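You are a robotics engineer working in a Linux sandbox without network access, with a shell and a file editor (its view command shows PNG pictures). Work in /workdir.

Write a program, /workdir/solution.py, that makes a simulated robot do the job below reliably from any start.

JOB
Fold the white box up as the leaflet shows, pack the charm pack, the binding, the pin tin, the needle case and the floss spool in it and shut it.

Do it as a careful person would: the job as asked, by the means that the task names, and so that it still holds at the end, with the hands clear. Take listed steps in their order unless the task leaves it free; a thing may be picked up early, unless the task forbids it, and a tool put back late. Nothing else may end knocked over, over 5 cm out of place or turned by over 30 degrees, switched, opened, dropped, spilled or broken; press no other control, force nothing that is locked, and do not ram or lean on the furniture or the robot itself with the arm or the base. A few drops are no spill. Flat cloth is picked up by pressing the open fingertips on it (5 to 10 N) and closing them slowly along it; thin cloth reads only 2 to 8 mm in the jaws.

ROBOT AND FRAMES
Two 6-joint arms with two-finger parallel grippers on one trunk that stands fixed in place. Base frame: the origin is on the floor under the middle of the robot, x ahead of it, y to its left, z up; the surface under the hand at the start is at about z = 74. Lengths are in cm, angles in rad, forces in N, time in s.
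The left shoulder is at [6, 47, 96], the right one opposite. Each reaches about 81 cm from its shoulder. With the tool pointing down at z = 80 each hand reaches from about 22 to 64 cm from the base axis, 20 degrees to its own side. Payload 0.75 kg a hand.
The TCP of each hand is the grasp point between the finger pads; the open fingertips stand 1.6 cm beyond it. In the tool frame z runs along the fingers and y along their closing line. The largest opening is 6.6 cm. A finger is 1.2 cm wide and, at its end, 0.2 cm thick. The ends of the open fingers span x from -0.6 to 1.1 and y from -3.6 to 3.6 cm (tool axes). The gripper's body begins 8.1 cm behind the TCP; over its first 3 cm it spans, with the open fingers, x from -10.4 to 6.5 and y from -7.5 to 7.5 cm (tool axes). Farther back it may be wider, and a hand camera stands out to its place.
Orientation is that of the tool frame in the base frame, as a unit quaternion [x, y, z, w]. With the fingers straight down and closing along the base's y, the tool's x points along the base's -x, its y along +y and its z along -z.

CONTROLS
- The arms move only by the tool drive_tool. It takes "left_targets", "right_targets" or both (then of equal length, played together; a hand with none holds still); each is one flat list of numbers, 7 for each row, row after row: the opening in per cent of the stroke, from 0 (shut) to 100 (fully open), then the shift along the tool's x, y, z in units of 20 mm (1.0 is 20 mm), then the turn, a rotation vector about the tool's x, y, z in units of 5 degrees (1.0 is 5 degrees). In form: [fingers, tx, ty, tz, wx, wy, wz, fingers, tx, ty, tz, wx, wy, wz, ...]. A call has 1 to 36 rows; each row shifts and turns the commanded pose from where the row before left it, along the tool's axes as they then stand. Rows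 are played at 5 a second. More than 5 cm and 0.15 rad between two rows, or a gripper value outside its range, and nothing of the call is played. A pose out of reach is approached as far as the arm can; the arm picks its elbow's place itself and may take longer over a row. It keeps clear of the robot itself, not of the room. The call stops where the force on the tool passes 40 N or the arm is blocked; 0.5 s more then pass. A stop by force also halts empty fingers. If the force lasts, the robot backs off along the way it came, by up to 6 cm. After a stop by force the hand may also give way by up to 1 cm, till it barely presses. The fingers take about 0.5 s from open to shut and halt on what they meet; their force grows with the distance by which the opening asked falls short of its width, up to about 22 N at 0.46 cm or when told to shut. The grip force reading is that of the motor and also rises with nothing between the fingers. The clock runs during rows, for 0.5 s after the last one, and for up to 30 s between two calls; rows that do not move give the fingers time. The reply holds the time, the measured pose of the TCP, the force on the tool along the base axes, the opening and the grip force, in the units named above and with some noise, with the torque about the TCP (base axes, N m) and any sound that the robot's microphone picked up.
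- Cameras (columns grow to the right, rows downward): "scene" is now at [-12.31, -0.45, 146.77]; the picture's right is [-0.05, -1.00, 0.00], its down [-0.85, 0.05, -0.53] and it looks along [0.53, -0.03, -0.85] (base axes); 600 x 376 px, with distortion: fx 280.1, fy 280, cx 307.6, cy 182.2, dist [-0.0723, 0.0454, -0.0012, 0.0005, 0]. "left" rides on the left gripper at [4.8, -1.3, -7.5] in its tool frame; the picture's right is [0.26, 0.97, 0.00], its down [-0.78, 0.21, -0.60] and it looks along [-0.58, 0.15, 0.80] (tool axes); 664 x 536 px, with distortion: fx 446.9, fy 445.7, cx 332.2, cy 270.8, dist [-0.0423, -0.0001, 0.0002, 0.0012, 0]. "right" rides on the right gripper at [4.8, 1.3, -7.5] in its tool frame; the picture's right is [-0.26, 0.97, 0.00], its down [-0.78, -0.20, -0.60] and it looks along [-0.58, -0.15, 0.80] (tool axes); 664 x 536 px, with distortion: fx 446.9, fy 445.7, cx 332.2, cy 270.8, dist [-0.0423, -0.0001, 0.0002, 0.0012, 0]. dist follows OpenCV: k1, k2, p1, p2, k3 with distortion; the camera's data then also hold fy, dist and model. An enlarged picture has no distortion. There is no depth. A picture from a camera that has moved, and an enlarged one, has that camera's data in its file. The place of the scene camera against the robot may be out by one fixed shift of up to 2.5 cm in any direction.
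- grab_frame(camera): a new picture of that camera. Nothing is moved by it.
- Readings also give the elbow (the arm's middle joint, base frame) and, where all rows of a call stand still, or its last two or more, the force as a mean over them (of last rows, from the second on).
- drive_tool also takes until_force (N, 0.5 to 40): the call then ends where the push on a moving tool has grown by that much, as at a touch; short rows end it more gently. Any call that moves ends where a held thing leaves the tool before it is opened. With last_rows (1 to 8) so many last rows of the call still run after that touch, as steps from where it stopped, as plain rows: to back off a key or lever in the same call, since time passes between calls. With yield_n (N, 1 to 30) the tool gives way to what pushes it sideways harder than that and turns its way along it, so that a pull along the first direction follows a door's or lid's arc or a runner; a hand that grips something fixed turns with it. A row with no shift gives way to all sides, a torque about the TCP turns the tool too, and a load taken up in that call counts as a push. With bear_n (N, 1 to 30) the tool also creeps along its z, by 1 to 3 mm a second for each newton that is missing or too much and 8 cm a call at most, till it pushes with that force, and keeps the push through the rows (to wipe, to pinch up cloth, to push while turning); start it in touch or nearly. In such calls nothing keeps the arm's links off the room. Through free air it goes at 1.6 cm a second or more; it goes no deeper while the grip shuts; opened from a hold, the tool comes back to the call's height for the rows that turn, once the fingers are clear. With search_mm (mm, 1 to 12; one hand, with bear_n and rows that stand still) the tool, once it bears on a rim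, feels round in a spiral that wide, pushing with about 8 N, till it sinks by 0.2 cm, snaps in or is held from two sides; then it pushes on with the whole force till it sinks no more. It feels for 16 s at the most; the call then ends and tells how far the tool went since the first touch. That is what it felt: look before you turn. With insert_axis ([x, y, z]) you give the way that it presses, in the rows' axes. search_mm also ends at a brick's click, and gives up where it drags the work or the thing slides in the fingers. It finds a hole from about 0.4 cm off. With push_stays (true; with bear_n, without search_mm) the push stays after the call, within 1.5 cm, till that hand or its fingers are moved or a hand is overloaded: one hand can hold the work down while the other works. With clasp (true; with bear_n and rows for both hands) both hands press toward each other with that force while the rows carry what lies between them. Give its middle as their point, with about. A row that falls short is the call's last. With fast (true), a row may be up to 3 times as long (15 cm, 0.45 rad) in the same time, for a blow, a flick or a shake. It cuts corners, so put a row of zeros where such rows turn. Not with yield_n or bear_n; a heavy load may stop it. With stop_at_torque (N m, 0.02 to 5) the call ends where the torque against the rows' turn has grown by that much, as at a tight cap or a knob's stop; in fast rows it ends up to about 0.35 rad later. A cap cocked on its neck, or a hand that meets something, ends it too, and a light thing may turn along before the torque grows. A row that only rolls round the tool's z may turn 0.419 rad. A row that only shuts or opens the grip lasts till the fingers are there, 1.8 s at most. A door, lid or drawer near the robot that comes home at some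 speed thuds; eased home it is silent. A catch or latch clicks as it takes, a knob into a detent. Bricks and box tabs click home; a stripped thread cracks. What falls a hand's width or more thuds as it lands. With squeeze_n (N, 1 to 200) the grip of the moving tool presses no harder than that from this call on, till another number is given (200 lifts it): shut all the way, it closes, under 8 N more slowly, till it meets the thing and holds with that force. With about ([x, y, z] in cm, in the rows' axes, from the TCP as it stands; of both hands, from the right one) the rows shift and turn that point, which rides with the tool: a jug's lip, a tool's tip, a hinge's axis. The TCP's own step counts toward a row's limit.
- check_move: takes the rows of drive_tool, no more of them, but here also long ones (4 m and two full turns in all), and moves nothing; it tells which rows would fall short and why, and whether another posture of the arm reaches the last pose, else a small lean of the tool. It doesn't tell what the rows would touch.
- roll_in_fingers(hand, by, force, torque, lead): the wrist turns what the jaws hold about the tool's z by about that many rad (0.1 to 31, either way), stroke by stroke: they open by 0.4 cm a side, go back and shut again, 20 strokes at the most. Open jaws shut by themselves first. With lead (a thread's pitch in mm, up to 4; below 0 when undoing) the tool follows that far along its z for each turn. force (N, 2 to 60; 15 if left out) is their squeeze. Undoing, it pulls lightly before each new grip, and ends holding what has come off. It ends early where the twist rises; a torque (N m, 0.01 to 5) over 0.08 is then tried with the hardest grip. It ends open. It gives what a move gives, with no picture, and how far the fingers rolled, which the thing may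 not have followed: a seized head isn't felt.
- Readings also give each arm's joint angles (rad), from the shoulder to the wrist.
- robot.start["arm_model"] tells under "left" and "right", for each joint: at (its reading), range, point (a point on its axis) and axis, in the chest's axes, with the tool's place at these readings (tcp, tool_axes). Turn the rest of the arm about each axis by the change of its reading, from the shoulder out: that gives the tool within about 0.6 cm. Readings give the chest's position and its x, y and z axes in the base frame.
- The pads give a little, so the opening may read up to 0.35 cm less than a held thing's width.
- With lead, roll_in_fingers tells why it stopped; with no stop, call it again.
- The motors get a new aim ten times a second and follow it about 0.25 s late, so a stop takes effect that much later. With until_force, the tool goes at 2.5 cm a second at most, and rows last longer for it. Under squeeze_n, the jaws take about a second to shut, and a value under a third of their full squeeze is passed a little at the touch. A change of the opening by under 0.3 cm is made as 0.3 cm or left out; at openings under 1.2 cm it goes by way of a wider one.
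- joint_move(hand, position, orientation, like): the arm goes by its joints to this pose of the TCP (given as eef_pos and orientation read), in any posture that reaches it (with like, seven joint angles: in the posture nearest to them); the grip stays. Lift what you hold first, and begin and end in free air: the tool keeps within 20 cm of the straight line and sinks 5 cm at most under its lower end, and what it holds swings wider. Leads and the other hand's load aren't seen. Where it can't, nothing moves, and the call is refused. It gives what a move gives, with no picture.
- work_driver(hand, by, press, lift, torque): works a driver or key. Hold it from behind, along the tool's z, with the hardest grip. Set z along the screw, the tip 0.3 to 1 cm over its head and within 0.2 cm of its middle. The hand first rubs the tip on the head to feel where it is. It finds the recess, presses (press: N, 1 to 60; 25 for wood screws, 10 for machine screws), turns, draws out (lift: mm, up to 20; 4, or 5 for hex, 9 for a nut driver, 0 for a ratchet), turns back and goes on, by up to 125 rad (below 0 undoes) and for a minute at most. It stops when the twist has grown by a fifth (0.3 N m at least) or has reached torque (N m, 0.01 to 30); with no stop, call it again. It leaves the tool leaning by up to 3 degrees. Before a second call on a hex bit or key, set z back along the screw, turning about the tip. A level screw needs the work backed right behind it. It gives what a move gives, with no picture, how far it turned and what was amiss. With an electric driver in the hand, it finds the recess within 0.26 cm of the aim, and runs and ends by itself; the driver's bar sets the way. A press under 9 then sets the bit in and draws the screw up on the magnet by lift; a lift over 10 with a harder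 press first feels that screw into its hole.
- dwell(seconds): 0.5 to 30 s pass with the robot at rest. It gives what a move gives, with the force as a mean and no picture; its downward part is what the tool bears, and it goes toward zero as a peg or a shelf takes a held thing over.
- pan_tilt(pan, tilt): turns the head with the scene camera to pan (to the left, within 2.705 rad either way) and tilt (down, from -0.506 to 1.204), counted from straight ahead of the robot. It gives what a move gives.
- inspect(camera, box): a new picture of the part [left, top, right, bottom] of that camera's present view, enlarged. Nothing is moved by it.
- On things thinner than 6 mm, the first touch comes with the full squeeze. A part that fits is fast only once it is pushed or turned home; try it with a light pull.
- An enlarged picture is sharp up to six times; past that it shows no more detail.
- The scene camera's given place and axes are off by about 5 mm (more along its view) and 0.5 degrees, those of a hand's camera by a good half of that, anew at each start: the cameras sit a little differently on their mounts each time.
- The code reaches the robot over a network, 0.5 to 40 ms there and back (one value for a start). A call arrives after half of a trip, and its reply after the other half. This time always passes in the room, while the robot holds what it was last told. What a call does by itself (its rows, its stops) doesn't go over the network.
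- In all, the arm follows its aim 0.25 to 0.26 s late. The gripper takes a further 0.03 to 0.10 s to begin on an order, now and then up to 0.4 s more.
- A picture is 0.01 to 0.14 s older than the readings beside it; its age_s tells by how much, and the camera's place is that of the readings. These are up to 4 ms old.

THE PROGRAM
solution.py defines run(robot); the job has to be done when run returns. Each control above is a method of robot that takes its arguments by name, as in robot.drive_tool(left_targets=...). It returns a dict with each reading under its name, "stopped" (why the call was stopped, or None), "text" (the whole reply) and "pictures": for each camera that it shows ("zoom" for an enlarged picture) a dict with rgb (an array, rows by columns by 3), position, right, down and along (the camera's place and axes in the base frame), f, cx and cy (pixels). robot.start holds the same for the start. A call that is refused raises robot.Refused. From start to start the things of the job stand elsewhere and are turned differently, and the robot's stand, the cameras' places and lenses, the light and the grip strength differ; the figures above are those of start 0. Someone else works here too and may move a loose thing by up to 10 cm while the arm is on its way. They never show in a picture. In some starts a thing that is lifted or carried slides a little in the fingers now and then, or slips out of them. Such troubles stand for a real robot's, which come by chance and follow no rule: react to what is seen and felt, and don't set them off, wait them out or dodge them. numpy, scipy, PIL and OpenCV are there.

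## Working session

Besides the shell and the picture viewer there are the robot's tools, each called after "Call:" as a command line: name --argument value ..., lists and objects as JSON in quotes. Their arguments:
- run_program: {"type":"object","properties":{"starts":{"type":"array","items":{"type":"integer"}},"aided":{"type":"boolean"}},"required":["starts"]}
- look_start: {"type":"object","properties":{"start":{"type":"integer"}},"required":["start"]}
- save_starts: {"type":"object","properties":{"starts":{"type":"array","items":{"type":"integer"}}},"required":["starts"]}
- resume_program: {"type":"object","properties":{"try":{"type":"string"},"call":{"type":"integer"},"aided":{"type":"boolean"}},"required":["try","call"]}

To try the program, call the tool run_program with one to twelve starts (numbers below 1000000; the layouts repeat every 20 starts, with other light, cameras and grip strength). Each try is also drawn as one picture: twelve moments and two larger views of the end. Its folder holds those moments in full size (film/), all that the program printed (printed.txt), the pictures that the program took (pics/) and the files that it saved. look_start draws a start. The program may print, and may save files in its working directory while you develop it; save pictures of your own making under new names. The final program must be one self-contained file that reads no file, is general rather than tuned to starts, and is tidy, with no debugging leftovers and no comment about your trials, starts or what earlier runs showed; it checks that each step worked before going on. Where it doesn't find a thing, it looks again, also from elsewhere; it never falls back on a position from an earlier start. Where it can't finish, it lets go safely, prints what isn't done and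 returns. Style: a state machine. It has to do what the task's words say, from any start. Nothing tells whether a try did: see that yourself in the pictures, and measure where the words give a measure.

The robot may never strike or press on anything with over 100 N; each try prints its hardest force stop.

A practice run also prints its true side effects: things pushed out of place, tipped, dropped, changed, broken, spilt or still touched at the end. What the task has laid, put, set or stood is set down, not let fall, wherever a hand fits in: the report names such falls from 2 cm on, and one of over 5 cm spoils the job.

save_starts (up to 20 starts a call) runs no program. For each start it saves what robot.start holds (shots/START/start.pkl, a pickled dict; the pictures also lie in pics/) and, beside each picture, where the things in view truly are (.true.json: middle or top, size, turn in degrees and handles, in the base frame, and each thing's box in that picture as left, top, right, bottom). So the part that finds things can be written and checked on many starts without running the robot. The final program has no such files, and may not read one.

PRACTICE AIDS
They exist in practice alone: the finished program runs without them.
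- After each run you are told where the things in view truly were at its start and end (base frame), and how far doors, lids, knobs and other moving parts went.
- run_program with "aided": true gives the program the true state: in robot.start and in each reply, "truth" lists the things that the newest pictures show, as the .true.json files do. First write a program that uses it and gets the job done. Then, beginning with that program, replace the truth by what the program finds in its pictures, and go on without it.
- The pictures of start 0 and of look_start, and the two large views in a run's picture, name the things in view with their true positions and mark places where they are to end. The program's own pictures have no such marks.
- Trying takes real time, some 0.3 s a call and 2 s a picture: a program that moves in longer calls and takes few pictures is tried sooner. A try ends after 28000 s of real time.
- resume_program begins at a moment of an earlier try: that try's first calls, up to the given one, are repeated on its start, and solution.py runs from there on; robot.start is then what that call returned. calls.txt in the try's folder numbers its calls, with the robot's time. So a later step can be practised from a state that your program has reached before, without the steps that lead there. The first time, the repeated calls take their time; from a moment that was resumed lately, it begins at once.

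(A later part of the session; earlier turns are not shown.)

```bash
cd /workdir; cat src/a_base.py src/b_sight.py
```

```text
"""Folds the white mailer box, packs the quilting kit into it and shuts the lid.

Lengths are in cm, forces in N and angles in degrees (joint angles in rad). Moves are planned in the
box frame: its origin lies on the table under the middle of the floor panel, U points to the right
side wall, V to the lid. Hand poses are those of the point between the fingertips.
"""
from collections import namedtuple

import cv2
import numpy as np
from scipy.ndimage import map_coordinates
from scipy.optimize import least_squares
from scipy.spatial.transform import Rotation

TABLE = 74.0
U, V, UP = np.eye(3)


class Trouble(Exception):
    """A step could not be done."""


def cosd(angle):
    return np.cos(np.radians(angle))


def sind(angle):
    return np.sin(np.radians(angle))


def vec(*parts):
    return np.array(parts, float)


def unit(a):
    return a / np.maximum(np.linalg.norm(a, axis=-1, keepdims=True), 1e-9)


def spin(rotvec):
    """Rotation matrix of a rotation vector in rad."""
    return cv2.Rodrigues(np.asarray(rotvec, float))[0]


def turn(axis, angle):
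    return spin(np.radians(angle) * axis)


def rotvec(matrix):
    return Rotation.from_matrix(matrix).as_rotvec()


def steps(first, last, size):
    """Values after 'first' up to 'last', at most 'size' apart."""
    return np.linspace(first, last, int(np.ceil(abs(last - first) / size - 1e-9) or 1) + 1)[1:]


# ---------------------------------------------------------------- the box

HALF_CARD = 0.15
Panel = namedtuple('Panel', 'parent hinge out corners cut')


def blank():
    """The panels of the flat blank. 'cut' tells which sides of the outline are cut and not creased."""
    def both_halves(half):
        return half + [(-u, v) for u, v in reversed(half)]

    table = {
        'floor': (None, 0, V, both_halves([(9.15, -9.66), (9.15, 9.66)]), '0000'),
        'front': ('floor', 9.66, -V, both_halves([(9.25, -14.45), (9.25, -9.66)]), '1010'),
        'top': ('front', 14.45, -V, both_halves([(8.9, -15.12), (8.9, -14.45)]), '1010'),
        'inner': ('top', 15.12, -V, both_halves([(8.55, -19.6), (8.86, -15.12)]), '1011'),
        'back': ('floor', 9.66, V, both_halves([(9.15, 9.66), (9.15, 14.46)]), '1010'),
        'lid': ('back', 14.46, V, both_halves([(8.58, 14.46), (8.58, 32.6)]), '0000'),
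        'tuck': ('lid', 32.6, V, both_halves([(8.15, 32.6), (7.0, 36.5)]), '1110'),
    }
    for side, s in (('left', -1), ('right', 1)):
        for name, parent, hinge, out, corners, cut in (
                ('side', 'floor', 9.15, s * U, [(9.15, -9.3), (13.95, -9.3), (13.95, 9.3), (9.15, 9.3)], '0100'),
                ('front ear', side + ' side', 9.3, -V,
                 [(9.45, -9.3), (9.45, -15.2), (12.7, -15.2), (13.75, -13.2), (13.75, -9.3)], '11110'),
                ('back ear', side + ' side', 9.3, V,
                 [(9.45, 9.3), (13.75, 9.3), (13.75, 12.85), (12.7, 14.78), (9.45, 14.78)], '01111'),
                ('wing', 'lid', 8.58, s * U,
                 [(8.58, 15.05), (10.1, 15.7), (11.2, 16.85), (12.65, 19.2), (12.65, 30.35), (8.58, 31.97)], '111110')):
            table[f'{side} {name}'] = (parent, hinge, out, [(s * u, v) for u, v in corners], cut)
    for s in (-1, 1):
        table[f'tab {s}'] = ('inner', 19.6, -V, [(s * u, v) for u, v in (
            (3.2, -19.6), (3.35, -19.88), (6.55, -19.88), (6.7, -19.6))], '1110')
    return {name: Panel(parent, hinge * out + HALF_CARD * UP, out, np.array(corners, float), cut)
            for name, (parent, hinge, out, corners, cut) in table.items()}


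PANELS = blank()
CREASES = [name for name, panel in PANELS.items() if panel.parent and not name.startswith('tab')]


def outlines():
    """Points along all panel outlines, and the half planes that bound each panel."""
    points, bounds = [], np.zeros((len(PANELS), 6, 3))
    for k, panel in enumerate(PANELS.values()):
        for i, (a, b) in enumerate(zip(panel.corners, np.roll(panel.corners, -1, 0))):
            length, along = np.linalg.norm(b - a), unit(b - a)
            out = vec(along[1], -along[0])
            out *= np.sign(out @ (a - panel.corners.mean(0)))
            bounds[k, i] = *out, -out @ a
            if length > 1:
                points += [(*(a + along * s), HALF_CARD, *out, 0, k, panel.cut[i] == '1')
                           for s in np.linspace(0.3, length - 0.3, int(length / 0.5))]
    points = np.array(points)
    return points[:, :3], points[:, 3:6], points[:, 6].astype(int), points[:, 7] > 0, bounds


RIM, RIM_OUT, RIM_PANEL, RIM_CUT, BOUNDS = outlines()


class Box:
    """The place of the box on the table (x, y, yaw) and the angles of its creases."""

    def __init__(self, place, angles=()):
        self.place = np.array(place, float)
        self.angle = {**dict.fromkeys(CREASES, 0.0), **dict(angles)}

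    @property
    def origin(self):
        return vec(*self.place[:2], TABLE)

    @property
    def axes(self):
        return turn(UP, self.place[2])

    def bent(self, angles):
        return Box(self.place, {**self.angle, **angles})

    def outside(self, p):
        return self.origin + np.asarray(p, float) @ self.axes.T

    def inside(self, p):
        return (p - self.origin) @ self.axes

    def frames(self):
        """Turn and shift that take each panel from the flat blank to the base frame."""
        done = {None: (self.axes, self.origin)}
        for name, panel in PANELS.items():
            R, t = done[panel.parent]
            fold = turn(vec(panel.out[1], -panel.out[0], 0), self.angle.get(name, 0.0))
            done[name] = R @ fold, t + R @ (panel.hinge - fold @ panel.hinge)
        return (np.array([done[name][i] for name in PANELS]) for i in (0, 1))

    def rim(self):
        R, t = self.frames()
        return np.einsum('nij,nj->ni', R[RIM_PANEL], RIM) + t[RIM_PANEL]

    def rim_seen(self, eye):
        """The rim points that show as an edge from 'eye': index, shift to that edge, and a vector that
        points outward across it and is as long as the edge looks."""
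        R, t = self.frames()
        points = self.rim()
        out, face = np.einsum('nij,nj->ni', R[RIM_PANEL], RIM_OUT), R[RIM_PANEL, :, 2]
        sight, along = unit(points - eye), np.cross(out, face)
        face = -face * np.sign((face * sight).sum(1))[:, None]
        across = unit(np.cross(sight, along))
        across *= np.sign((across * out).sum(1))[:, None]
        shift = HALF_CARD * RIM_CUT[:, None] * face
        start = np.einsum('kj,kji->ki', eye - t, R)[:, None]

        def first_hit(targets):
            ray = (targets - eye) @ R
            reach = (HALF_CARD - start[..., 2]) / (ray[..., 2] + 1e-9)
            hit = start[..., :2] + reach[..., None] * ray[..., :2]
            within = (hit @ BOUNDS[..., :2].transpose(0, 2, 1) + BOUNDS[:, None, :, 2]).max(2) <= 0
            within[RIM_PANEL, np.arange(len(RIM))] = False
            return np.where(within & (reach > 0), reach, np.inf).min(0)

        clear = first_hit(points + shift) > 1 - 0.45 / np.linalg.norm(points - eye, axis=1)
        against_table = np.isinf(first_hit(points + shift + 0.25 * across))
        cut_shows = RIM_CUT & ((out * sight).sum(1) < -0.3)
        index = np.flatnonzero(clear & (against_table | cut_shows))
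        return index, shift[index], (across * np.linalg.norm(np.cross(sight, along), axis=1)[:, None])[index]


# ---------------------------------------------------------------- seeing

class View:
    """A picture, its camera, and the steps from white card to something darker in it."""
    DIRECTIONS = 12

    def __init__(self, picture):
        self.rgb = picture['rgb']
        self.eye = np.array(picture['position'], float)
        self.axes = Rotation.from_matrix(np.array([picture[k] for k in ('right', 'down', 'along')]).T).as_matrix()
        self.focal = vec(picture['f'], picture.get('fy', picture['f']))
        self.centre = vec(picture['cx'], picture['cy'])
        self.distortion = picture.get('dist', np.zeros(5))
        self.size = np.array(self.rgb.shape[1::-1])
        red, _, blue = cv2.split(cv2.GaussianBlur(self.rgb.astype(np.float32), (0, 0), 0.8))
        level = np.percentile(blue, 95)
        dark = cv2.morphologyEx((red < 0.38 * np.percentile(red, 95)).astype(np.uint8), cv2.MORPH_OPEN, np.ones((9, 9)))
        self.hidden = cv2.dilate(dark, np.ones((7, 7))) > 0
        white = np.maximum(cv2.dilate(blue, np.ones((5, 5))), 0.6 * level)
        self.fall = [-cv2.Sobel(blue, cv2.CV_32F, *order) / 8 / white * ~self.hidden for order in ((1, 0), (0, 1))]
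        self.maps = {}

    def project(self, points, camera=None):
        eye, axes = camera or (self.eye, self.axes)
        local = (points - eye) @ axes
        depth = np.maximum(local[..., 2], 0.5 * np.hypot(local[..., 0], local[..., 1]))
        x, y = local[..., 0] / depth, local[..., 1] / depth
        k1, k2, p1, p2, k3 = self.distortion
        r2 = x * x + y * y
        k = 1 + r2 * (k1 + r2 * (k2 + r2 * k3))
        return self.centre + self.focal * np.stack(
            [x * k + 2 * p1 * x * y + p2 * (r2 + 2 * x * x), y * k + p1 * (r2 + 2 * y * y) + 2 * p2 * x * y], -1)

    def edge_normals(self, points, across):
        """Directions in the picture that cross the edges at these points outward."""
        pixels = self.project(points)
        along = unit(self.project(points + 0.05 * unit(np.cross(across, points - self.eye))) - pixels)
        normals = along[:, ::-1] * [1, -1]
        return normals * np.sign(((self.project(points + 0.05 * across) - pixels) * normals).sum(1))[:, None]

    def shows(self, pixels):
        index = np.clip(np.rint(pixels), 0, self.size - 1).astype(int)
        return ((pixels > 3) & (pixels < self.size - 4)).all(-1) & ~self.hidden[index[..., 1], index[..., 0]]

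    @staticmethod
    def strength(along, aside):
        return np.clip((along - 0.02) / 0.035, 0, 1) * (np.abs(aside) < 0.6 * along)

    def support(self, pixels, normals, slack):
        """How well an edge with these normals shows within 'slack' of these pixels, from 0 to 1."""
        if slack not in self.maps:
            gx, gy = self.fall
            size = 2 * slack + 1
            self.maps[slack] = np.array([
                cv2.blur(cv2.dilate(self.strength(gx * cosd(a) + gy * sind(a), gx * sind(a) - gy * cosd(a))
                                    .astype(np.float32), np.ones((size, size))), (size, size))
                for a in np.arange(self.DIRECTIONS) * 360 / self.DIRECTIONS])
        index = np.clip(np.rint(pixels), 0, self.size - 1).astype(int)
        way = np.rint(np.arctan2(normals[..., 1], normals[..., 0]) / (2 * np.pi) * self.DIRECTIONS).astype(int)
        return np.where(self.shows(pixels), self.maps[slack][way % self.DIRECTIONS, index[..., 1], index[..., 0]], 0.2)

    def nearest(self, pixels, normals, radius):
        """The edges nearest to these pixels along their normals, and where one was found."""
        offsets = np.arange(-radius - 1, radius + 1.1, 0.5)
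        line = pixels[:, None] + offsets[:, None] * normals[:, None]
        gx, gy = (map_coordinates(g, [line[..., 1], line[..., 0]], order=1) for g in self.fall)
        along = gx * normals[:, :1] + gy * normals[:, 1:]
        score = self.strength(along, gx * normals[:, 1:] - gy * normals[:, :1])[:, 2:-2]
        before, here, after = along[:, :-4], along[:, 2:-2], along[:, 4:]
        peak = (here >= along[:, 1:-3]) & (here >= along[:, 3:-1])
        best = (score * peak * (1 - 0.6 * np.abs(offsets[2:-2]) / radius)).argmax(1)
        at = np.arange(len(best)), best
        bend = np.minimum(before[at] - 2 * here[at] + after[at], -1e-6)
        offset = offsets[2:-2][best] + np.clip(0.5 * (before[at] - after[at]) / bend, -0.5, 0.5)
        return pixels + offset[:, None] * normals, (score * peak)[at] * self.shows(pixels) > 0.3


def edges_of(box, view):
    """Index, shift, place and picture normal of the rim points that should show in this view."""
    index, shift, across = box.rim_seen(view.eye)
    points = box.rim()[index] + shift
    return index, shift, points, view.edge_normals(points, across)


def agreement(box, view, radius=2):
    """The share of the expected edges that the picture shows, and their number."""
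    _, _, points, normals = edges_of(box, view)
    pixels = view.project(points)
    found = view.nearest(pixels, normals, radius)[1].sum()
    return found / max(view.shows(pixels).sum(), 30), found


def search_place(box, view, reach, swing, step):
    """The box at the place within 'reach' and 'swing' where its edges suit the picture best."""
    _, _, points, normals = edges_of(box, view)
    keep = np.linalg.norm(view.project(points) - view.size / 2, axis=1) < view.size[0]
    points, normals = (a[keep][::1 + keep.sum() // 250] for a in (points, normals))
    if not len(points):
        return box
    middle = points.mean(0)
    slack = int(np.ceil(0.7 * step * view.focal[0] / np.median(np.linalg.norm(points - view.eye, axis=1))))
    turn_step = np.degrees(step / np.sqrt(((points - middle) ** 2).sum(1).mean()))
    grid = steps(-reach - step, reach, step)
    shifts = np.array([(x, y, 0) for x in grid for y in grid])
    best = -1, box
    for yaw in steps(-swing - turn_step, swing, turn_step):
        R = turn(UP, yaw)
        pixels = view.project((middle + (points - middle) @ R.T) + shifts[:, None])
        score = view.support(pixels, normals @ R[:2, :2], slack).mean(1)
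        if score.max() > best[0]:
            origin = middle + R @ (box.origin - middle) + shifts[score.argmax()]
            best = score.max(), Box((*origin[:2], box.place[2] + yaw), box.angle)
    return best[1]


def likeliest(boxes, view):
    """The one of these boxes that suits the picture best."""
    def score(box):
        index, shift, across = box.rim_seen(view.eye)
        points = box.rim()[index] + shift
        support = view.support(view.project(points), view.edge_normals(points, across), 1)
        return (support - 0.35) @ np.linalg.norm(across, axis=1)

    return max(boxes, key=score)


def fit_edges(view, model, spread, radii):
    """Gauss-Newton fit to the picture's edges. model(x) gives a function from x to pixels, and their normals."""
    x = np.zeros(len(spread))
    for radius in radii:
        place, normals = model(x)
        pixels = place(x)
        found, good = view.nearest(pixels, normals, radius)
        slope = np.array([((place(x + 0.01 * d) - pixels) * normals).sum(1) / 0.01 for d in np.diag(spread)]).T
        miss, now, change = ((pixels - found) * normals).sum(1), x / spread, np.zeros(len(x))
        for _ in range(4):
            weight = good / (1 + ((miss + slope @ change) / (0.4 * radius)) ** 2) ** 2 / (0.5 * radius) ** 2
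            change = -np.linalg.solve(slope.T @ (slope * weight[:, None]) + np.eye(len(x)),
                                      slope.T @ (weight * miss) + now)
        x = x + change * spread
    return x


def fit_box(box, view, doubt):
    """Refines place and crease angles; 'doubt' holds the spread of the angles that may have changed."""
    def varied(x):
        return Box(box.place + x[:3], {**box.angle, **{c: box.angle[c] + d for c, d in zip(doubt, x[3:])}})

    def model(x):
        index, shift, _, normals = edges_of(varied(x), view)
        return lambda y: view.project(varied(y).rim()[index] + shift), normals

    return varied(fit_edges(view, model, vec(1, 1, 3, *doubt.values()), (6, 4, 3, 2)))


def track(box, view, windows):
    """Fits a box that lies about right; the creases in 'windows' may be anywhere between their limits."""
    loose = ('left side', 'right side') if box.angle['front'] < 85 else ()
    doubt = {**dict.fromkeys(loose, 2), **dict.fromkeys(windows, 8)}
    for _ in range(2):
        for crease, (low, high) in windows.items():
            box = likeliest([box.bent({crease: angle}) for angle in steps(low - 2.5, high, 2.5)], view)
        starts = [Box(box.place + box.axes @ shift, box.angle) for shift in 0.7 * np.array([U, -U, V, -V, 0 * U])]
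        if 'lid' in windows:
            starts += [box.bent({'back': box.angle['back'] + d, 'lid': box.angle['lid'] - d}) for d in (-10, 10)]
        box = likeliest([fit_box(start, view, doubt) for start in starts], view)
        box = box.bent({crease: np.clip(box.angle[crease], low - 6, high + 6) for crease, (low, high) in windows.items()})
    return box


def displaced(camera, x):
    return camera[0] + x[:3], spin(x[3:]) @ camera[1]


def fit_camera(box, view, spread, radii):
    """Moves the view's camera to where the box's edges suit its picture."""
    start = view.eye, view.axes

    def model(x):
        view.eye, view.axes = displaced(start, x)
        _, _, points, normals = edges_of(box, view)
        return lambda y: view.project(points, displaced(start, y)), normals

    view.eye, view.axes = displaced(start, fit_edges(view, model, np.repeat(spread, 3), radii))


def align_camera(box, view):
    """Like fit_camera, for a camera that may be centimetres and degrees from where it is thought to be."""
    seen = search_place(box, view, 5.0, 8, 0.6)
    view.eye, view.axes = box.outside(seen.inside(view.eye)), box.axes @ seen.axes.T @ view.axes
    fit_camera(box, view, (1.5, 0.06), (24, 16, 10, 6, 4, 3))
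```

```bash
cd /workdir; cat src/c_arm.py src/d_rig.py
```

```text
# ---------------------------------------------------------------- the arms

JOINTS = [0, 1, 3, 4, 5, 6]
STIFFNESS = vec(4300, 26500, 22700, 1000, 3700, 1040)  # of the joints, in N cm per rad
PLAY = np.radians([0.25, 0.55, 0.46, 0.2, 0.13, 0.32])  # by which friction keeps them behind their command
OPEN = 6.6
TIP = 1.6

# A pose to go to, the opening of the fingers, and the (force, point) pairs with which the hand is to push there.
Aim = namedtuple('Aim', 'p R width pushes', defaults=(None, ()))


def grip_axes(closing, pointing):
    """Tool axes with the fingers closing along one direction and pointing about along the other."""
    y = unit(closing)
    z = unit(pointing - (pointing @ y) * y)
    return np.array([np.cross(y, z), y, z]).T


def upright(yaw, lean=0, toward=0):
    """Tool axes with the camera looking to the bearing 'yaw' and the fingers leaning to the bearing 'toward'."""
    return turn(vec(sind(toward), -cosd(toward), 0), lean) @ turn(UP, yaw) @ np.diag([-1, 1, -1])


class Arm:
    """Kinematics from the joints to the point between the fingertips."""

    def __init__(self, model, chest):
        self.home, points, axes, self.limits = (np.array(model[k], float)[JOINTS]
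                                                for k in ('at', 'point', 'axis', 'range'))
        self.points, self.axes = points + chest, unit(axes)
        self.limits[5] = -9, 9
        self.tool = Rotation.from_matrix(np.transpose(model['tool_axes'])).as_matrix()
        self.tip = np.add(model['tcp'], chest) + TIP * self.tool[:, 2]

    def forward(self, q):
        """Place, axes and Jacobian of the tool."""
        R, t, points, axes = np.eye(3), np.zeros(3), [], []
        for point, axis, angle in zip(self.points, self.axes, q - self.home):
            points.append(R @ point + t)
            axes.append(R @ axis)
            R = R @ spin(angle * axis)
            t = points[-1] - R @ point
        tip = R @ self.tip + t
        return tip, R @ self.tool, np.vstack([np.cross(axes, tip - points).T, np.transpose(axes)])

    def solve(self, p, R, q):
        """Joint angles near q for that pose, and by how much they miss it."""
        weight = np.repeat([1, 20], 3)
        for _ in range(60):
            p_now, R_now, jacobian = self.forward(q)
            miss = np.r_[p - p_now, rotvec(R @ R_now.T)] * weight
            if np.linalg.norm(miss) < 1e-3:
                break
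            jacobian = jacobian * weight[:, None]
            change = np.linalg.solve(jacobian.T @ jacobian + 0.5 * np.eye(6), jacobian.T @ miss)
            q = np.clip(q + change / max(1, np.abs(change).max() / 0.3), *self.limits.T)
        return q, np.linalg.norm(miss)

    def shifted(self, p, R, q, change):
        """The pose p, R after the joints have changed from q by that much."""
        (p0, R0, _), (p1, R1, _) = self.forward(q), self.forward(q + change)
        return p + p1 - p0, R1 @ R0.T @ R


class Hand:
    """Moves one hand in the box frame, allowing for the offsets, the give and the friction of its joints."""

    def __init__(self, rig, name):
        self.rig, self.name = rig, name
        self.arm = Arm(rig.last['arm_model'][name], np.array(rig.last['chest position']))
        self.offsets, self.mount, self.lag = np.zeros((3, 6))
        self.opening = min(self.width, OPEN)
        self.take_stock()

    def read(self, key):
        return np.array(self.rig.last[f'{self.name}_{key}'], float)

    @property
    def q(self):
        return self.read('joint angles')[JOINTS]

    @property
    def width(self):
        return float(self.read('gripper_width'))

    @property
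    def force(self):
        return self.read('contact_force') @ self.rig.box.axes

    def pose_read(self):
        R = Rotation.from_quat(self.read('orientation')).as_matrix()
        return self.read('eef_pos') + TIP * R[:, 2], R

    def pose_in_base(self):
        return self.arm.shifted(*self.pose_read(), self.q, self.offsets)

    def pose(self):
        p, R = self.pose_in_base()
        return self.rig.box.inside(p), self.rig.box.axes.T @ R

    def fingertip(self, toward):
        """The tip of the finger that stands on that side."""
        p, R = self.pose()
        return p + np.sign(R[:, 1] @ toward) * R[:, 1] * self.width / 2

    def take_stock(self):
        """Plans on from where the hand has got to."""
        self.command = self.arm.shifted(*self.pose_read(), self.q, PLAY * self.lag)
        self.goal = *self.pose_in_base(), np.zeros(6)
        self.joints = self.arm.solve(*self.goal[:2], self.q + self.offsets)[0]

    def in_base(self, aim):
        box = self.rig.box
        wrench = sum((np.r_[box.axes @ f, box.axes @ np.cross(at - aim.p, f)] for f, at in aim.pushes), np.zeros(6))
        return box.outside(aim.p), box.axes @ aim.R, wrench

    def between(self, start, end, step):
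        """Poses and wrenches from one goal to the next, turning the way round that the wrist allows."""
        (p0, R0, f0), (p1, R1, f1) = start, end
        swing = np.cross(R0[:, 2], R1[:, 2])
        swing = unit(swing) * np.arctan2(np.linalg.norm(swing), R0[:, 2] @ R1[:, 2])
        twist = rotvec((spin(swing) @ R0).T @ R1)[2]

        def at(t):
            return p0 + (p1 - p0) * t, spin(swing * t) @ R0 @ spin(twist * t * UP), f0 + (f1 - f0) * t

        if abs(twist) > 0.3:
            q = self.joints
            for t in steps(0, 1, 0.17):
                q = self.arm.solve(*at(t)[:2], q)[0]
            twist -= 2 * np.pi * np.sign(twist) * (abs(q[5]) > np.pi)
        rows = max(np.linalg.norm(p1 - p0) / step, np.hypot(np.linalg.norm(swing), twist) / 0.11, 1)
        return [at(t) for t in steps(0, 1, 1 / rows)]

    def rows(self, way, step):
        rows = []
        for aim in way:
            if aim.width is not None:
                self.opening = np.clip(aim.width, 0, OPEN)
            goal = self.in_base(aim)
            for p, R, wrench in self.between(self.goal, goal, step):
                q = self.arm.solve(p, R, self.joints)[0]
                self.lag, self.joints = np.clip(self.lag + np.degrees(q - self.joints) / 0.12, -1, 1), q
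                give = self.arm.forward(q)[2].T @ wrench / STIFFNESS
                (p0, R0), (p, R) = self.command, self.arm.shifted(p, R, q, PLAY * self.lag + give - self.offsets)
                shift, swing = p - p0 - TIP * (R - R0)[:, 2], rotvec(R0.T @ R)
                n = int(max(np.linalg.norm(shift) / 4.9, np.linalg.norm(swing) / 0.148)) + 1
                rows += [(self.opening / OPEN * 100, *(shift @ R0 @ spin(swing * i / n) / (2 * n)),
                          *(np.degrees(swing) / (5 * n))) for i in range(n)]
                self.command = p, R
            self.goal = goal
        return rows

    def go(self, *way, step=2.5, **options):
        """Follows the aims; tells whether it got through without a stop."""
        return self.rig.drive({self: way}, step, **options)

    def fly(self, *way, **options):
        """Like go, for a way that ends in free air."""
        through = self.go(*way, step=3.2, **options)
        self.take_stock()
        return through

    def settle(self, *way, **options):
        """Like fly, and corrects what is left of the way."""
        through = self.fly(*way, **options)
        for _ in range(2):
            p, R = self.pose()
            if through and np.abs(np.r_[way[-1].p - p, 10 * rotvec(way[-1].R @ R.T)]).max() > 0.25:
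                through = self.fly(way[-1])
        return through

    def visit(self, x, y, height, R=None, width=None, **options):
        """Flies to a pose given in the base frame; upright as it is turned, if no axes are given."""
        if R is None:
            ahead = -self.pose_in_base()[1][:, 0]
            R = upright(np.degrees(np.arctan2(ahead[1], ahead[0])))
        box = self.rig.box
        return self.fly(Aim(box.inside(vec(x, y, TABLE + height)), box.axes.T @ R, width), **options)

    def reaches(self, aim):
        return self.arm.solve(*self.in_base(aim)[:2], self.q)[1] < 0.05

    def roll_room(self, way):
        """How far the wrist's roll stays from its limits along that way, in rad."""
        q, rolls = self.q, []
        for aim in way:
            q = self.arm.solve(*self.in_base(aim)[:2], q)[0]
            rolls.append(q[5])
        rolls = np.unwrap(rolls)
        return np.pi - np.abs(rolls - 2 * np.pi * np.round((rolls.max() + rolls.min()) / (4 * np.pi))).max()

    def best_way_round(self, plan):
        """+1 or -1: the way round of the hand for which plan(way round) leaves the wrist more room."""
        return max((1, -1), key=lambda flip: self.roll_room(plan(flip)))

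    def camera(self, sight, errors=None):
        """Where the hand's camera truly was at that sight, given joint offsets and mount errors."""
        offsets, mount = (self.offsets, self.mount) if errors is None else errors.reshape(2, 6)
        q, (p, R), (eye, axes) = sight
        eye, axes = displaced(((eye - p) @ R, R.T @ axes), mount)
        p, R = self.arm.shifted(p, R, q, offsets)
        return p + R @ eye, R @ axes

    def look(self):
        """A view from the hand's camera, and the sight: the joint angles, tool pose and camera as read."""
        view = View(self.rig.call('grab_frame', camera=self.name)['pictures'][self.name])
        sight = self.q, self.pose_read(), (view.eye, view.axes)
        view.eye, view.axes = self.camera(sight)
        return view, sight


# ---------------------------------------------------------------- the robot and what it knows

LOOKOUT = {'left': (36, 32, 30), 'right': (33, -26, 28)}  # where a hand is out of the scene camera's way

# Poses from which the hands' cameras see the table in front of the left arm, in as unlike postures as they work in.
SIGHTS = {
    'left': [(33, 25, 19, upright(0)), (35, 20, 10, upright(60)), (42, 11, 10, upright(90, 25, -90)),
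             (33, 16, 10, upright(0, 25, 0)), (45, 30, 14, upright(-90, 25, 90)), (43, 42, 11, upright(-90, 15, 0)),
             (51, 26, 10, upright(-140))],
    'right': [(30, -2, 19, upright(60)), (35, 3, 11, upright(90, 10, 60)), (40, 14, 10, upright(90, 45, 70)),
              (30, 12, 10, upright(0, 40, 70)), (28, 2, 10, upright(40, 5, 70))]}


class Rig:
    """The robot with its hands and cameras, and the box as last seen."""

    def __init__(self, robot):
        self.robot, self.last = robot, robot.start
        self.box = Box((43, 21, 0))
        self.left, self.right = Hand(self, 'left'), Hand(self, 'right')
        self.scene, self.scene_error = None, np.zeros(6)
        self.clicks = 0

    def call(self, control, **arguments):
        reply = getattr(self.robot, control)(**arguments)
        if 'left_eef_pos' in reply:
            self.last = reply
        self.clicks += reply['text'].count('click')
        return reply

    def drive(self, ways, step=2.5, **options):
        """Moves the hands along their ways together; tells whether they got through without a stop."""
        rows = {hand: hand.rows(way, step) for hand, way in ways.items()}
        count = max(map(len, rows.values()))
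        for own in rows.values():
            own += [(own[-1][0], 0, 0, 0, 0, 0, 0)] * (count - len(own))
        for i in range(0, count, 36):
            targets = {hand.name + '_targets': np.ravel(own[i:i + 36]).tolist() for hand, own in rows.items()}
            if self.call('drive_tool', **targets, **options)['stopped']:
                for hand in ways:
                    hand.lag = np.zeros(6)
                    hand.take_stock()
                return False
        return True

    def wait(self, seconds):
        self.call('dwell', seconds=seconds)

    def park(self, hand):
        for _ in range(3):
            if hand.visit(*LOOKOUT[hand.name]):
                return
            p, R = hand.pose()
            hand.fly(Aim(p + np.clip(20 - p[2], 1, 8) * UP, R, OPEN))

    def find_blank(self, pan):
        """Turns the head to the table and searches it for the flat blank; tells whether it was found."""
        self.call('pan_tilt', pan=pan, tilt=0.97)
        self.scene = View(self.call('grab_frame', camera='scene')['pictures']['scene'])
        view = self.zoom(self.box.rim(), 13)
        self.box = fit_box(search_place(self.box, view, 13, 40, 1.2), view, {})
        return self.align_scene()

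    def align_scene(self):
        """Takes the scene camera's error from a view of the flat blank; tells whether the blank showed well."""
        view = self.zoom(self.box.rim(), 5)
        align_camera(self.box, view)
        fit_camera(self.box, view, (1, 0.01), (3, 2))
        if agreement(self.box, view)[0] < 0.7:
            return False
        self.scene_error = np.r_[view.eye - self.scene.eye, rotvec(view.axes @ self.scene.axes.T)]
        return True

    def zoom(self, points, margin):
        """An enlarged view of the scene camera that shows these points."""
        around = (points[:, None] + margin * np.array([U, -U, V, -V])).reshape(-1, 3)
        pixels = self.scene.project(around, displaced((self.scene.eye, self.scene.axes), self.scene_error))
        low, high, size = pixels.min(0), pixels.max(0), self.scene.size
        half = size / 2 * np.clip(((high - low) / size).max(), 1 / 6, 1)
        middle = np.clip((low + high) / 2, half, size - half)
        reply = self.call('inspect', camera='scene', box=np.r_[middle - half, middle + half].astype(int).tolist())
        view = View(reply['pictures']['zoom'])
        view.eye, view.axes = displaced((view.eye, view.axes), self.scene_error)
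        return view

    def look(self, *cases):
        """Measures the box anew. Each case that may have come about holds the limits of the angles of the creases
        that were worked on."""
        sagging = {c: self.box.angle[c] + vec(-6, 6) for c in ('back', 'lid') if self.box.angle['back'] > 15}
        cases = [{**sagging, **case} for case in cases or [{}]]
        boxes = [self.box.bent({c: np.mean(limits) for c, limits in case.items()}) for case in cases]
        for reach, swing, step in ((3, 9, 0.5), (13, 40, 1.2)):
            view = self.zoom(np.vstack([box.rim() for box in (self.box, *boxes)]), reach + 0.5)
            seen = [search_place(box, view, reach, swing, step) for box in boxes]
            if step > 1:
                seen = [fit_box(box, view, dict.fromkeys(case, 30)) for box, case in zip(seen, cases)]
                view = self.zoom(np.vstack([box.rim() for box in seen]), 3.5)
            seen = likeliest([track(box, view, case) for box, case in zip(seen, cases)], view)
            if agreement(seen, view)[0] > 0.55:
                self.box = seen
                return
        raise Trouble('the box is not to be seen')

    def calibrate(self):
        """Finds the errors of the joints and cameras from sights of the flat blank; tells whether that worked."""
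        before, sights = self.box.place, []
        for hand in (self.left, self.right):
            for pose in SIGHTS[hand.name]:
                hand.visit(*pose)
                view, sight = hand.look()
                align_camera(self.box, view)
                share, count = agreement(self.box, view)
                self.note(f'{share:.1f}/{count}')
                if share > 0.6 and count > 50:
                    index, shift, points, normals = edges_of(self.box, view)
                    pixels, good = view.nearest(view.project(points), normals, 2)
                    sights.append((hand, sight, view, *(a[good] for a in (index, shift, pixels, normals))))
            self.park(hand)
        self.look()
        if np.abs((self.box.place - before) / [1, 1, 3]).max() > 0.5 or any(
                sum(sight[0] is hand for sight in sights) < 3 for hand in (self.left, self.right)):
            return False
        spread = np.r_[2, 2, 3, 2 * ([0.04] * 6 + [0.25] * 3 + [0.005] * 3)]

        def misses(x):
            rim, errors = Box(before + x[:3]).rim(), {self.left: x[3:15], self.right: x[15:]}
            return np.concatenate([x / spread] + [
                ((view.project(rim[index] + shift, hand.camera(sight, errors[hand])) - pixels) * normals).sum(1) / 10
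                for hand, sight, view, index, shift, pixels, normals in sights])

        x = least_squares(misses, np.zeros(len(spread)), x_scale=spread, loss='soft_l1', max_nfev=15).x
        self.box = Box(before + x[:3])
        for hand, errors in ((self.left, x[3:15]), (self.right, x[15:])):
            hand.offsets, hand.mount = errors.reshape(2, 6)
            hand.take_stock()
        return self.align_scene()
```

```bash
cd /workdir; cat src/e_fold.py
```

```text
# ---------------------------------------------------------------- working the card

def press_on(hand, p, R, force, width):
    """Sets the fingertips on the card at p and presses it to the table."""
    hand.fly(Aim(p + 7.5 * UP, R, width), squeeze_n=200)
    hand.settle(Aim(p + 1.2 * UP, R))
    hand.go(Aim(p + 0.1 * UP, R), Aim(p + 0.1 * UP, R, None, [(-5 * UP, p)]), step=0.5)
    p, trim = hand.pose()[0], 0
    for _ in range(3):
        hand.go(Aim(p, R, None, [(-(force + trim) * UP, p)]))
        short = force + 2 - hand.force[2]
        if abs(short) < 3:
            break
        trim += 0.8 * short
    return p, force + trim


def lift_off(hand, height=7.5):
    p, R = hand.pose()
    hand.fly(Aim(p, R), Aim(p + 0.8 * UP, R), Aim(p * [1, 1, 0] + height * UP, R))


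def slide(hand, place):
    """Pins the floor with both fingertips and slides the box to that place. It cannot be turned that way."""
    box, R = hand.rig.box, upright(-90)
    p, force = press_on(hand, vec(0, 0, 0), R, 9, OPEN)
    way = box.inside(Box(place).origin)
    hand.go(*[Aim(p + way * t, R, None, [(force * (0.2 * unit(way) - UP), p + way * t)]) for t in steps(0, 1, 0.07)])
    lift_off(hand)
    hand.rig.box = Box((*place[:2], box.place[2]), box.angle)


def take_hold(hand, p, R, width, back=7):
    """Comes in along the fingers and shuts them at p."""
    hand.fly(Aim(p - back * R[:, 2], R, width), squeeze_n=200)
    hand.settle(Aim(p, R))
    hand.go(Aim(p, R, width / 2), *[Aim(p, R, 0)] * 3)


def let_go(hand, width, back=7):
    p, R = hand.pose()
    hand.fly(Aim(p, R, width / 2), Aim(p, R, width), Aim(p, R), Aim(p - back * R[:, 2], R))


FRONT_GRIP = Aim(vec(-3, -9.3, 2.5), upright(0, 10, 0))


def side_grip(box, side):
    return Aim(PANELS[side].out * (9.15 + 2.5 * cosd(box.angle[side])) + vec(0, -2, 2.2), upright(-90))


def carry(hand, grip, place):
    """Takes the box by a wall that stands and moves it over the table to that place."""
    box = hand.rig.box
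    take_hold(hand, grip.p, grip.R, 3.5)
    p, R = hand.pose()
    way, yaw = box.inside(Box(place).outside(p)) - p, place[2] - box.place[2]
    hand.go(*[Aim(p + way * t, turn(UP, yaw * t) @ R) for t in steps(0, 1, 0.1)])
    let_go(hand, 3.5)
    hand.rig.box = Box(place, box.angle)


def hold_front(hand):
    """Takes the locked front wall and bears down on it."""
    take_hold(hand, FRONT_GRIP.p, FRONT_GRIP.R, 3.5)
    p = hand.pose()[0]
    hand.go(Aim(p, FRONT_GRIP.R, 0, [(-10 * UP, p)]))


class Stroke:
    """Bends a flap up with one hand: one fingertip pins the card inside the crease, the other one takes the
    flap's edge, and the hand rolls about the first. A stroke from past the upright goes on to press the flap over."""
    PIN, BITE = 17, 21

    def __init__(self, hand, crease):
        panel = PANELS[crease]
        self.hand, self.out, self.rest = hand, panel.out, hand.rig.box.angle[crease]
        self.hinge = panel.hinge * [1, 1, 0]
        self.span = (panel.corners @ panel.out[:2]).max() - panel.hinge @ panel.out
        self.flat = self.rest < 12
        self.lean, self.trim, self.tip, self.inside = -3 if self.flat else -1.5, 0, self.hinge, 0
        self.flip = hand.best_way_round(lambda flip: [
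            Aim(self.hinge, grip_axes(flip * self.across(lean), self.across(lean - 90))) for lean in (-5, 20, 45)])

    def across(self, lean):
        return self.out * cosd(lean) + UP * sind(lean)

    def aim(self, lean, width, opening=None, press=0, share=0, pull=0, height=0):
        """The pose with the inner fingertip in its place. 'share' of the pressure is for the outer one."""
        tip, across = self.tip + height * UP, self.across(lean)
        pushes = [(-(press + self.trim) * UP - pull * self.out, tip + share * width * self.out)] if press else ()
        return Aim(tip + across * width / 2, grip_axes(self.flip * across, self.across(lean - 90)),
                   width if opening is None else opening, pushes)

    def adjust(self, press, gain):
        short = press + 2 - self.hand.force[2]
        self.trim = np.clip(self.trim + gain * short, -5, 8 if self.flat else 5)
        return abs(short)

    def set_down(self):
        """Stands the inner fingertip on the card and shuts the outer one against the flap's edge."""
        hand, reach = self.hand, self.span * cosd(self.rest)
        room = self.span * cosd(self.rest - 8 * (30 < self.rest < 58))
        inside = 1.1 if self.flat else min(self.span - (self.rest < 55) * 1.5, 5.9 - room)
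        self.tip, width = self.hinge - inside * self.out, min(OPEN, inside + room + 0.7)
        press, share = (self.BITE, 0.4) if self.flat else (self.PIN, 0)
        hand.fly(self.aim(0, width, height=7.5), squeeze_n=8 if self.rest < 30 else 10 if self.rest < 45 else 14)
        hand.settle(self.aim(0, width, height=1.2))
        hand.go(self.aim(0, width, height=-0.1), self.aim(0, width, press=10, height=-0.1), step=0.5)
        self.tip = hand.fingertip(-self.out)
        self.inside = (self.hinge - self.tip) @ self.out
        nipped = self.inside + reach - 0.1
        tight = self.span - 0.9 if self.flat else min(nipped - 0.5, self.inside + self.span * cosd(52))
        hand.go(*[self.aim(self.lean, w, width, press, share) for w in (width, width)],
                *[self.aim(self.lean, w, tight, press, share) for w in (width - 0.3, nipped, nipped, nipped)])
        for _ in range(3):
            if self.adjust(press, 0.9) < 3:
                break
            hand.go(self.aim(self.lean, hand.width, tight, press, share))
        if not self.flat and self.rest < 45:
            self.rest = max(self.rest, np.degrees(np.arccos(min((hand.width + 0.2 - self.inside) / self.span, 1))))

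    def roll_edge(self, top):
        hand, width = self.hand, self.hand.width
        if self.flat:
            bite, self.trim = self.BITE + self.trim, 0
            hand.go(*[self.aim(self.lean, width, self.span - 0.9, bite, 0.4, pull) for pull in (3.5, 7)],
                    *[self.aim(lean, width - 0.2, self.span - 0.9, np.interp(lean, [10, 24, top], [bite, self.BITE, 14]),
                               pull=np.interp(lean, [20, top], [7, 3])) for lean in steps(self.lean, top, 3)], squeeze_n=16)
        else:
            hand.go(*[self.aim(lean, width - 0.5 * lean / 45, width - 0.9, self.PIN, pull=1)
                      for lean in steps(self.lean, top, 6.2)])
        self.lean = top

    def squeeze(self, lean, least, force):
        """Rolls on to that lean while the fingers close; tells whether they did close."""
        hand, width = self.hand, self.hand.width
        goal = min(width, max(least, width - 0.7))
        hand.go(*[self.aim(self.lean + (lean - self.lean) * t, width + (goal - width) * t, goal - 0.25, self.PIN, pull=1)
                  for t in steps(0, 1, 0.34)], squeeze_n=force)
        self.lean = lean
        return hand.width < width - 0.2

    def width_for(self, angle, lean):
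        """The opening at which the outer fingertip, on the flap's back, bends it to that angle."""
        normal = vec(sind(angle), -cosd(angle))
        return (HALF_CARD - normal @ [-self.inside, HALF_CARD]) / (normal @ [cosd(lean), sind(lean)])

    def roll_face(self):
        top = 43
        least = self.width_for(134, top)
        for lean in steps(0, top, 15):
            self.adjust(self.PIN + 3 * lean / top, 0.5)
            self.squeeze(lean, least, 10 if self.rest < 45 and lean < 35 else 14)
        for _ in range(6):
            if self.hand.width < least + 0.25 or not self.squeeze(top, least, 14):
                break

    def press_over(self, last):
        """Shuts the fingers till the flap is bent to the angle 'last'. Rolling back a little eases the joints."""
        hand, top, width = self.hand, self.lean, self.hand.width
        goal, self.lean, self.trim = self.width_for(last, 36), 36, 0
        for t in steps(0, 1, 0.34):
            opening = width + (goal - width) * t
            hand.go(*[self.aim(top + (self.lean - top) * t, opening, opening - 0.25, 22, 0.5)] * 4, squeeze_n=200)
        hand.rig.note(f'goal {goal:.2f} inside {self.inside:.2f} tip {(hand.fingertip(-self.out) - self.tip).round(2)}')
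        hand.rig.wait(15)

    def let_go(self):
        hand, width, self.trim = self.hand, self.hand.width, 0
        lean = max(self.lean - 6, min(self.lean, 20))
        hand.go(*[self.aim(self.lean + (lean - self.lean) * t, width + (OPEN - width) * t, press=10)
                  for t in steps(0, 1, 0.5 / max(OPEN - width, 0.5))], squeeze_n=200)
        hand.go(self.aim(3, OPEN, press=9), self.aim(3, OPEN))
        lift_off(hand)

    def run(self, last):
        self.set_down()
        if self.rest < 30:
            self.roll_edge(42)
        else:
            self.roll_face()
            if self.rest >= 55:
                self.press_over(last)
        self.let_go()


def fold_ear(hand, ear, last):
    """Takes an ear by its faces and swings it round to the angle 'last'."""
    box, side, end = hand.rig.box, PANELS[PANELS[ear].parent], PANELS[ear].out
    wall = min(box.angle[PANELS[ear].parent], 86)
    upward, outward = side.out * cosd(wall) + UP * sind(wall), side.out * sind(wall) - UP * cosd(wall)
    near_side = side.out[0] < 0

    def aim(angle, height):
        along = end * cosd(angle) - outward * sind(angle)
        p = side.hinge + 9.3 * end + height * upward + 4.6 * along
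        away = (p - box.inside(hand.arm.points[0])) * [1, 1, 0]
        lean = np.arcsin(np.clip((np.linalg.norm(away) - 52) / 21.6, 0, 0.7))
        R = grip_axes(np.cross(along, upward), np.tan(lean) * unit(away) - UP + 0.4 * near_side * along)
        return Aim(p, R @ turn(UP, 180) if (R[:, 0] @ along > 0) == near_side else R)

    start = max(box.angle[ear], -20)
    first, width = aim(start, 3), 3.6 + 0.13 * (start - box.angle[ear])
    hand.fly(Aim(vec(first.p[0], 0, 16), first.R, width))
    take_hold(hand, first.p, first.R, width, back=5.5)
    height = 3 + (hand.pose()[0] - first.p)[2]
    hand.go(*[aim(angle, height) for angle in steps(start, last, 5)])
    hand.rig.wait(6)
    hand.go(*[aim(angle, height) for angle in steps(last, 88, 5.5)])
    let_go(hand, 3, back=5.5)
    hand.fly(Aim(vec(first.p[0], 2, 16), hand.pose()[1]))


def ray(angle):
    """The direction in the V-UP plane at that angle from V."""
    return vec(0, cosd(angle), sind(angle))


def by_finger(tip, side, lean, width=OPEN, flip=1):
    """The pose that has the finger on the V side (+1) or on the other (-1) at 'tip'; leaning is toward -V."""
    return Aim(tip - side * ray(lean) * width / 2, grip_axes(flip * ray(lean), ray(lean - 90)), width)


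def on_inner_wall(front, roll, distance, off=HALF_CARD):
    """A point on the inner wall's outer face, given the front wall's angle and that of the two top creases."""
    return (PANELS['front'].hinge + 4.79 * ray(180 - front) + 0.67 * ray(180 - front - roll / 2)
            + distance * ray(180 - front - roll) + off * ray(270 - front - roll))


def raise_front_flap(hand):
    """Slips a finger under the lifted edge of the inner wall and brings the front wall up."""
    angle = hand.rig.box.angle
    edge = on_inner_wall(angle['front'], angle['top'] + angle['inner'], 4.48) * [1, 1, 0]
    hand.fly(by_finger(edge + vec(0, -1.2, 7), -1, 30), squeeze_n=200)
    hand.settle(by_finger(edge + vec(0, -1.2, 0.8), -1, 30))
    hand.go(*[by_finger(edge + vec(0, v, z), -1, 30) for v, z in ((-1.2, 0.05), (0.3, 0.05), (0.5, 0.4))], step=0.5)
    hand.go(*[by_finger(on_inner_wall(front, np.interp(front, [3, 15, 70, 90], [20, 32, 39, 50]),
                                      np.interp(front, [3, 40, 90], [3.6, 3.1, 3.8])), -1, max(30, front / 2.4))
              for front in (3, *steps(3, 90, 7.5))])
    hand.rig.wait(6)
    tip = hand.fingertip(-V)
    hand.fly(*[by_finger(tip + vec(0, v, z), -1, 30) for v, z in ((-2, 1), (-6, 2), (-14, 4))])


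def roll_inner_wall(hand):
    """Rolls the inner wall over the ears with one finger, the other backing the front wall, and squeezes the two
    walls together. The finger strokes toward the free edge, so that the outer one of the two creases yields first."""
    angle, across = hand.rig.box.angle, -4.9 * U
    front0, roll0 = angle['front'], angle['top'] + angle['inner']

    def aim(front, roll, width=OPEN, off=0, load=1):
        distance = np.interp(roll, [20, 50, 100, 135], [0.8, 1.1, 2.4, 4.1])
        tip = across + on_inner_wall(front, roll, distance, HALF_CARD + off)
        tip = tip - 0.25 * np.clip((170 - front - roll) / 60, 0, 1) * V
        lean = np.interp(roll, [90, 165], [28, 0]) + (90 - front) / 2.5 * (roll0 > 70)
        pushes = [(load * np.interp(roll, [110, 140, 180], [7, 13, 17]) * ray(90 - front - roll), tip)]
        if roll >= 90 or roll0 > 70:
            gap = HALF_CARD + np.interp(roll, [90, 120], [2, 0]) * (roll0 <= 70) + off
            width = min(OPEN, ((tip - PANELS['front'].hinge) @ ray(90 - front) + gap) / cosd(90 - front - lean))
            pushes.append((load * np.interp(roll, [90, 120, 150, 180], [4, 10, 15, 18]) * V,
                           across + on_inner_wall(front, 0, -0.7)))
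        return by_finger(tip, 1, lean, width)._replace(width=width - np.interp(roll, [100, 180], [0, 0.4]), pushes=pushes)

    first, roll1 = aim(front0, roll0, 3, 2, 0), roll0 + 12
    hand.fly(first._replace(p=first.p + vec(0, -3, 4)), squeeze_n=200)
    hand.settle(first)
    hand.go(*[aim(front0 + (90 - front0) * t, roll0 + (roll1 - roll0) * t, 3 + 3.6 * t, load=t)
              for t in steps(-0.14, 1, 0.1)])
    for rolls in np.array_split(steps(roll1, 180, 5), 9):
        hand.go(*[aim(90, roll) for roll in rolls])
    hand.go(*[aim(90, 180)._replace(width=0)] * 30)


def rock_front(hand, clicks):
    """Rocks the double wall that the hand holds till its tabs click into their slots; tells whether they did.
    'clicks' is the count of clicks that had been heard before."""
    p, R = hand.pose()
    for lean in range(0, -15, -2):
        if hand.rig.clicks == clicks:
            hand.go(*[Aim(p, turn(U, lean) @ R)] * 8)
    hand.go(*[Aim(p, R)] * 2)
    let_go(hand, 3, back=8)
    return hand.rig.clicks > clicks
```

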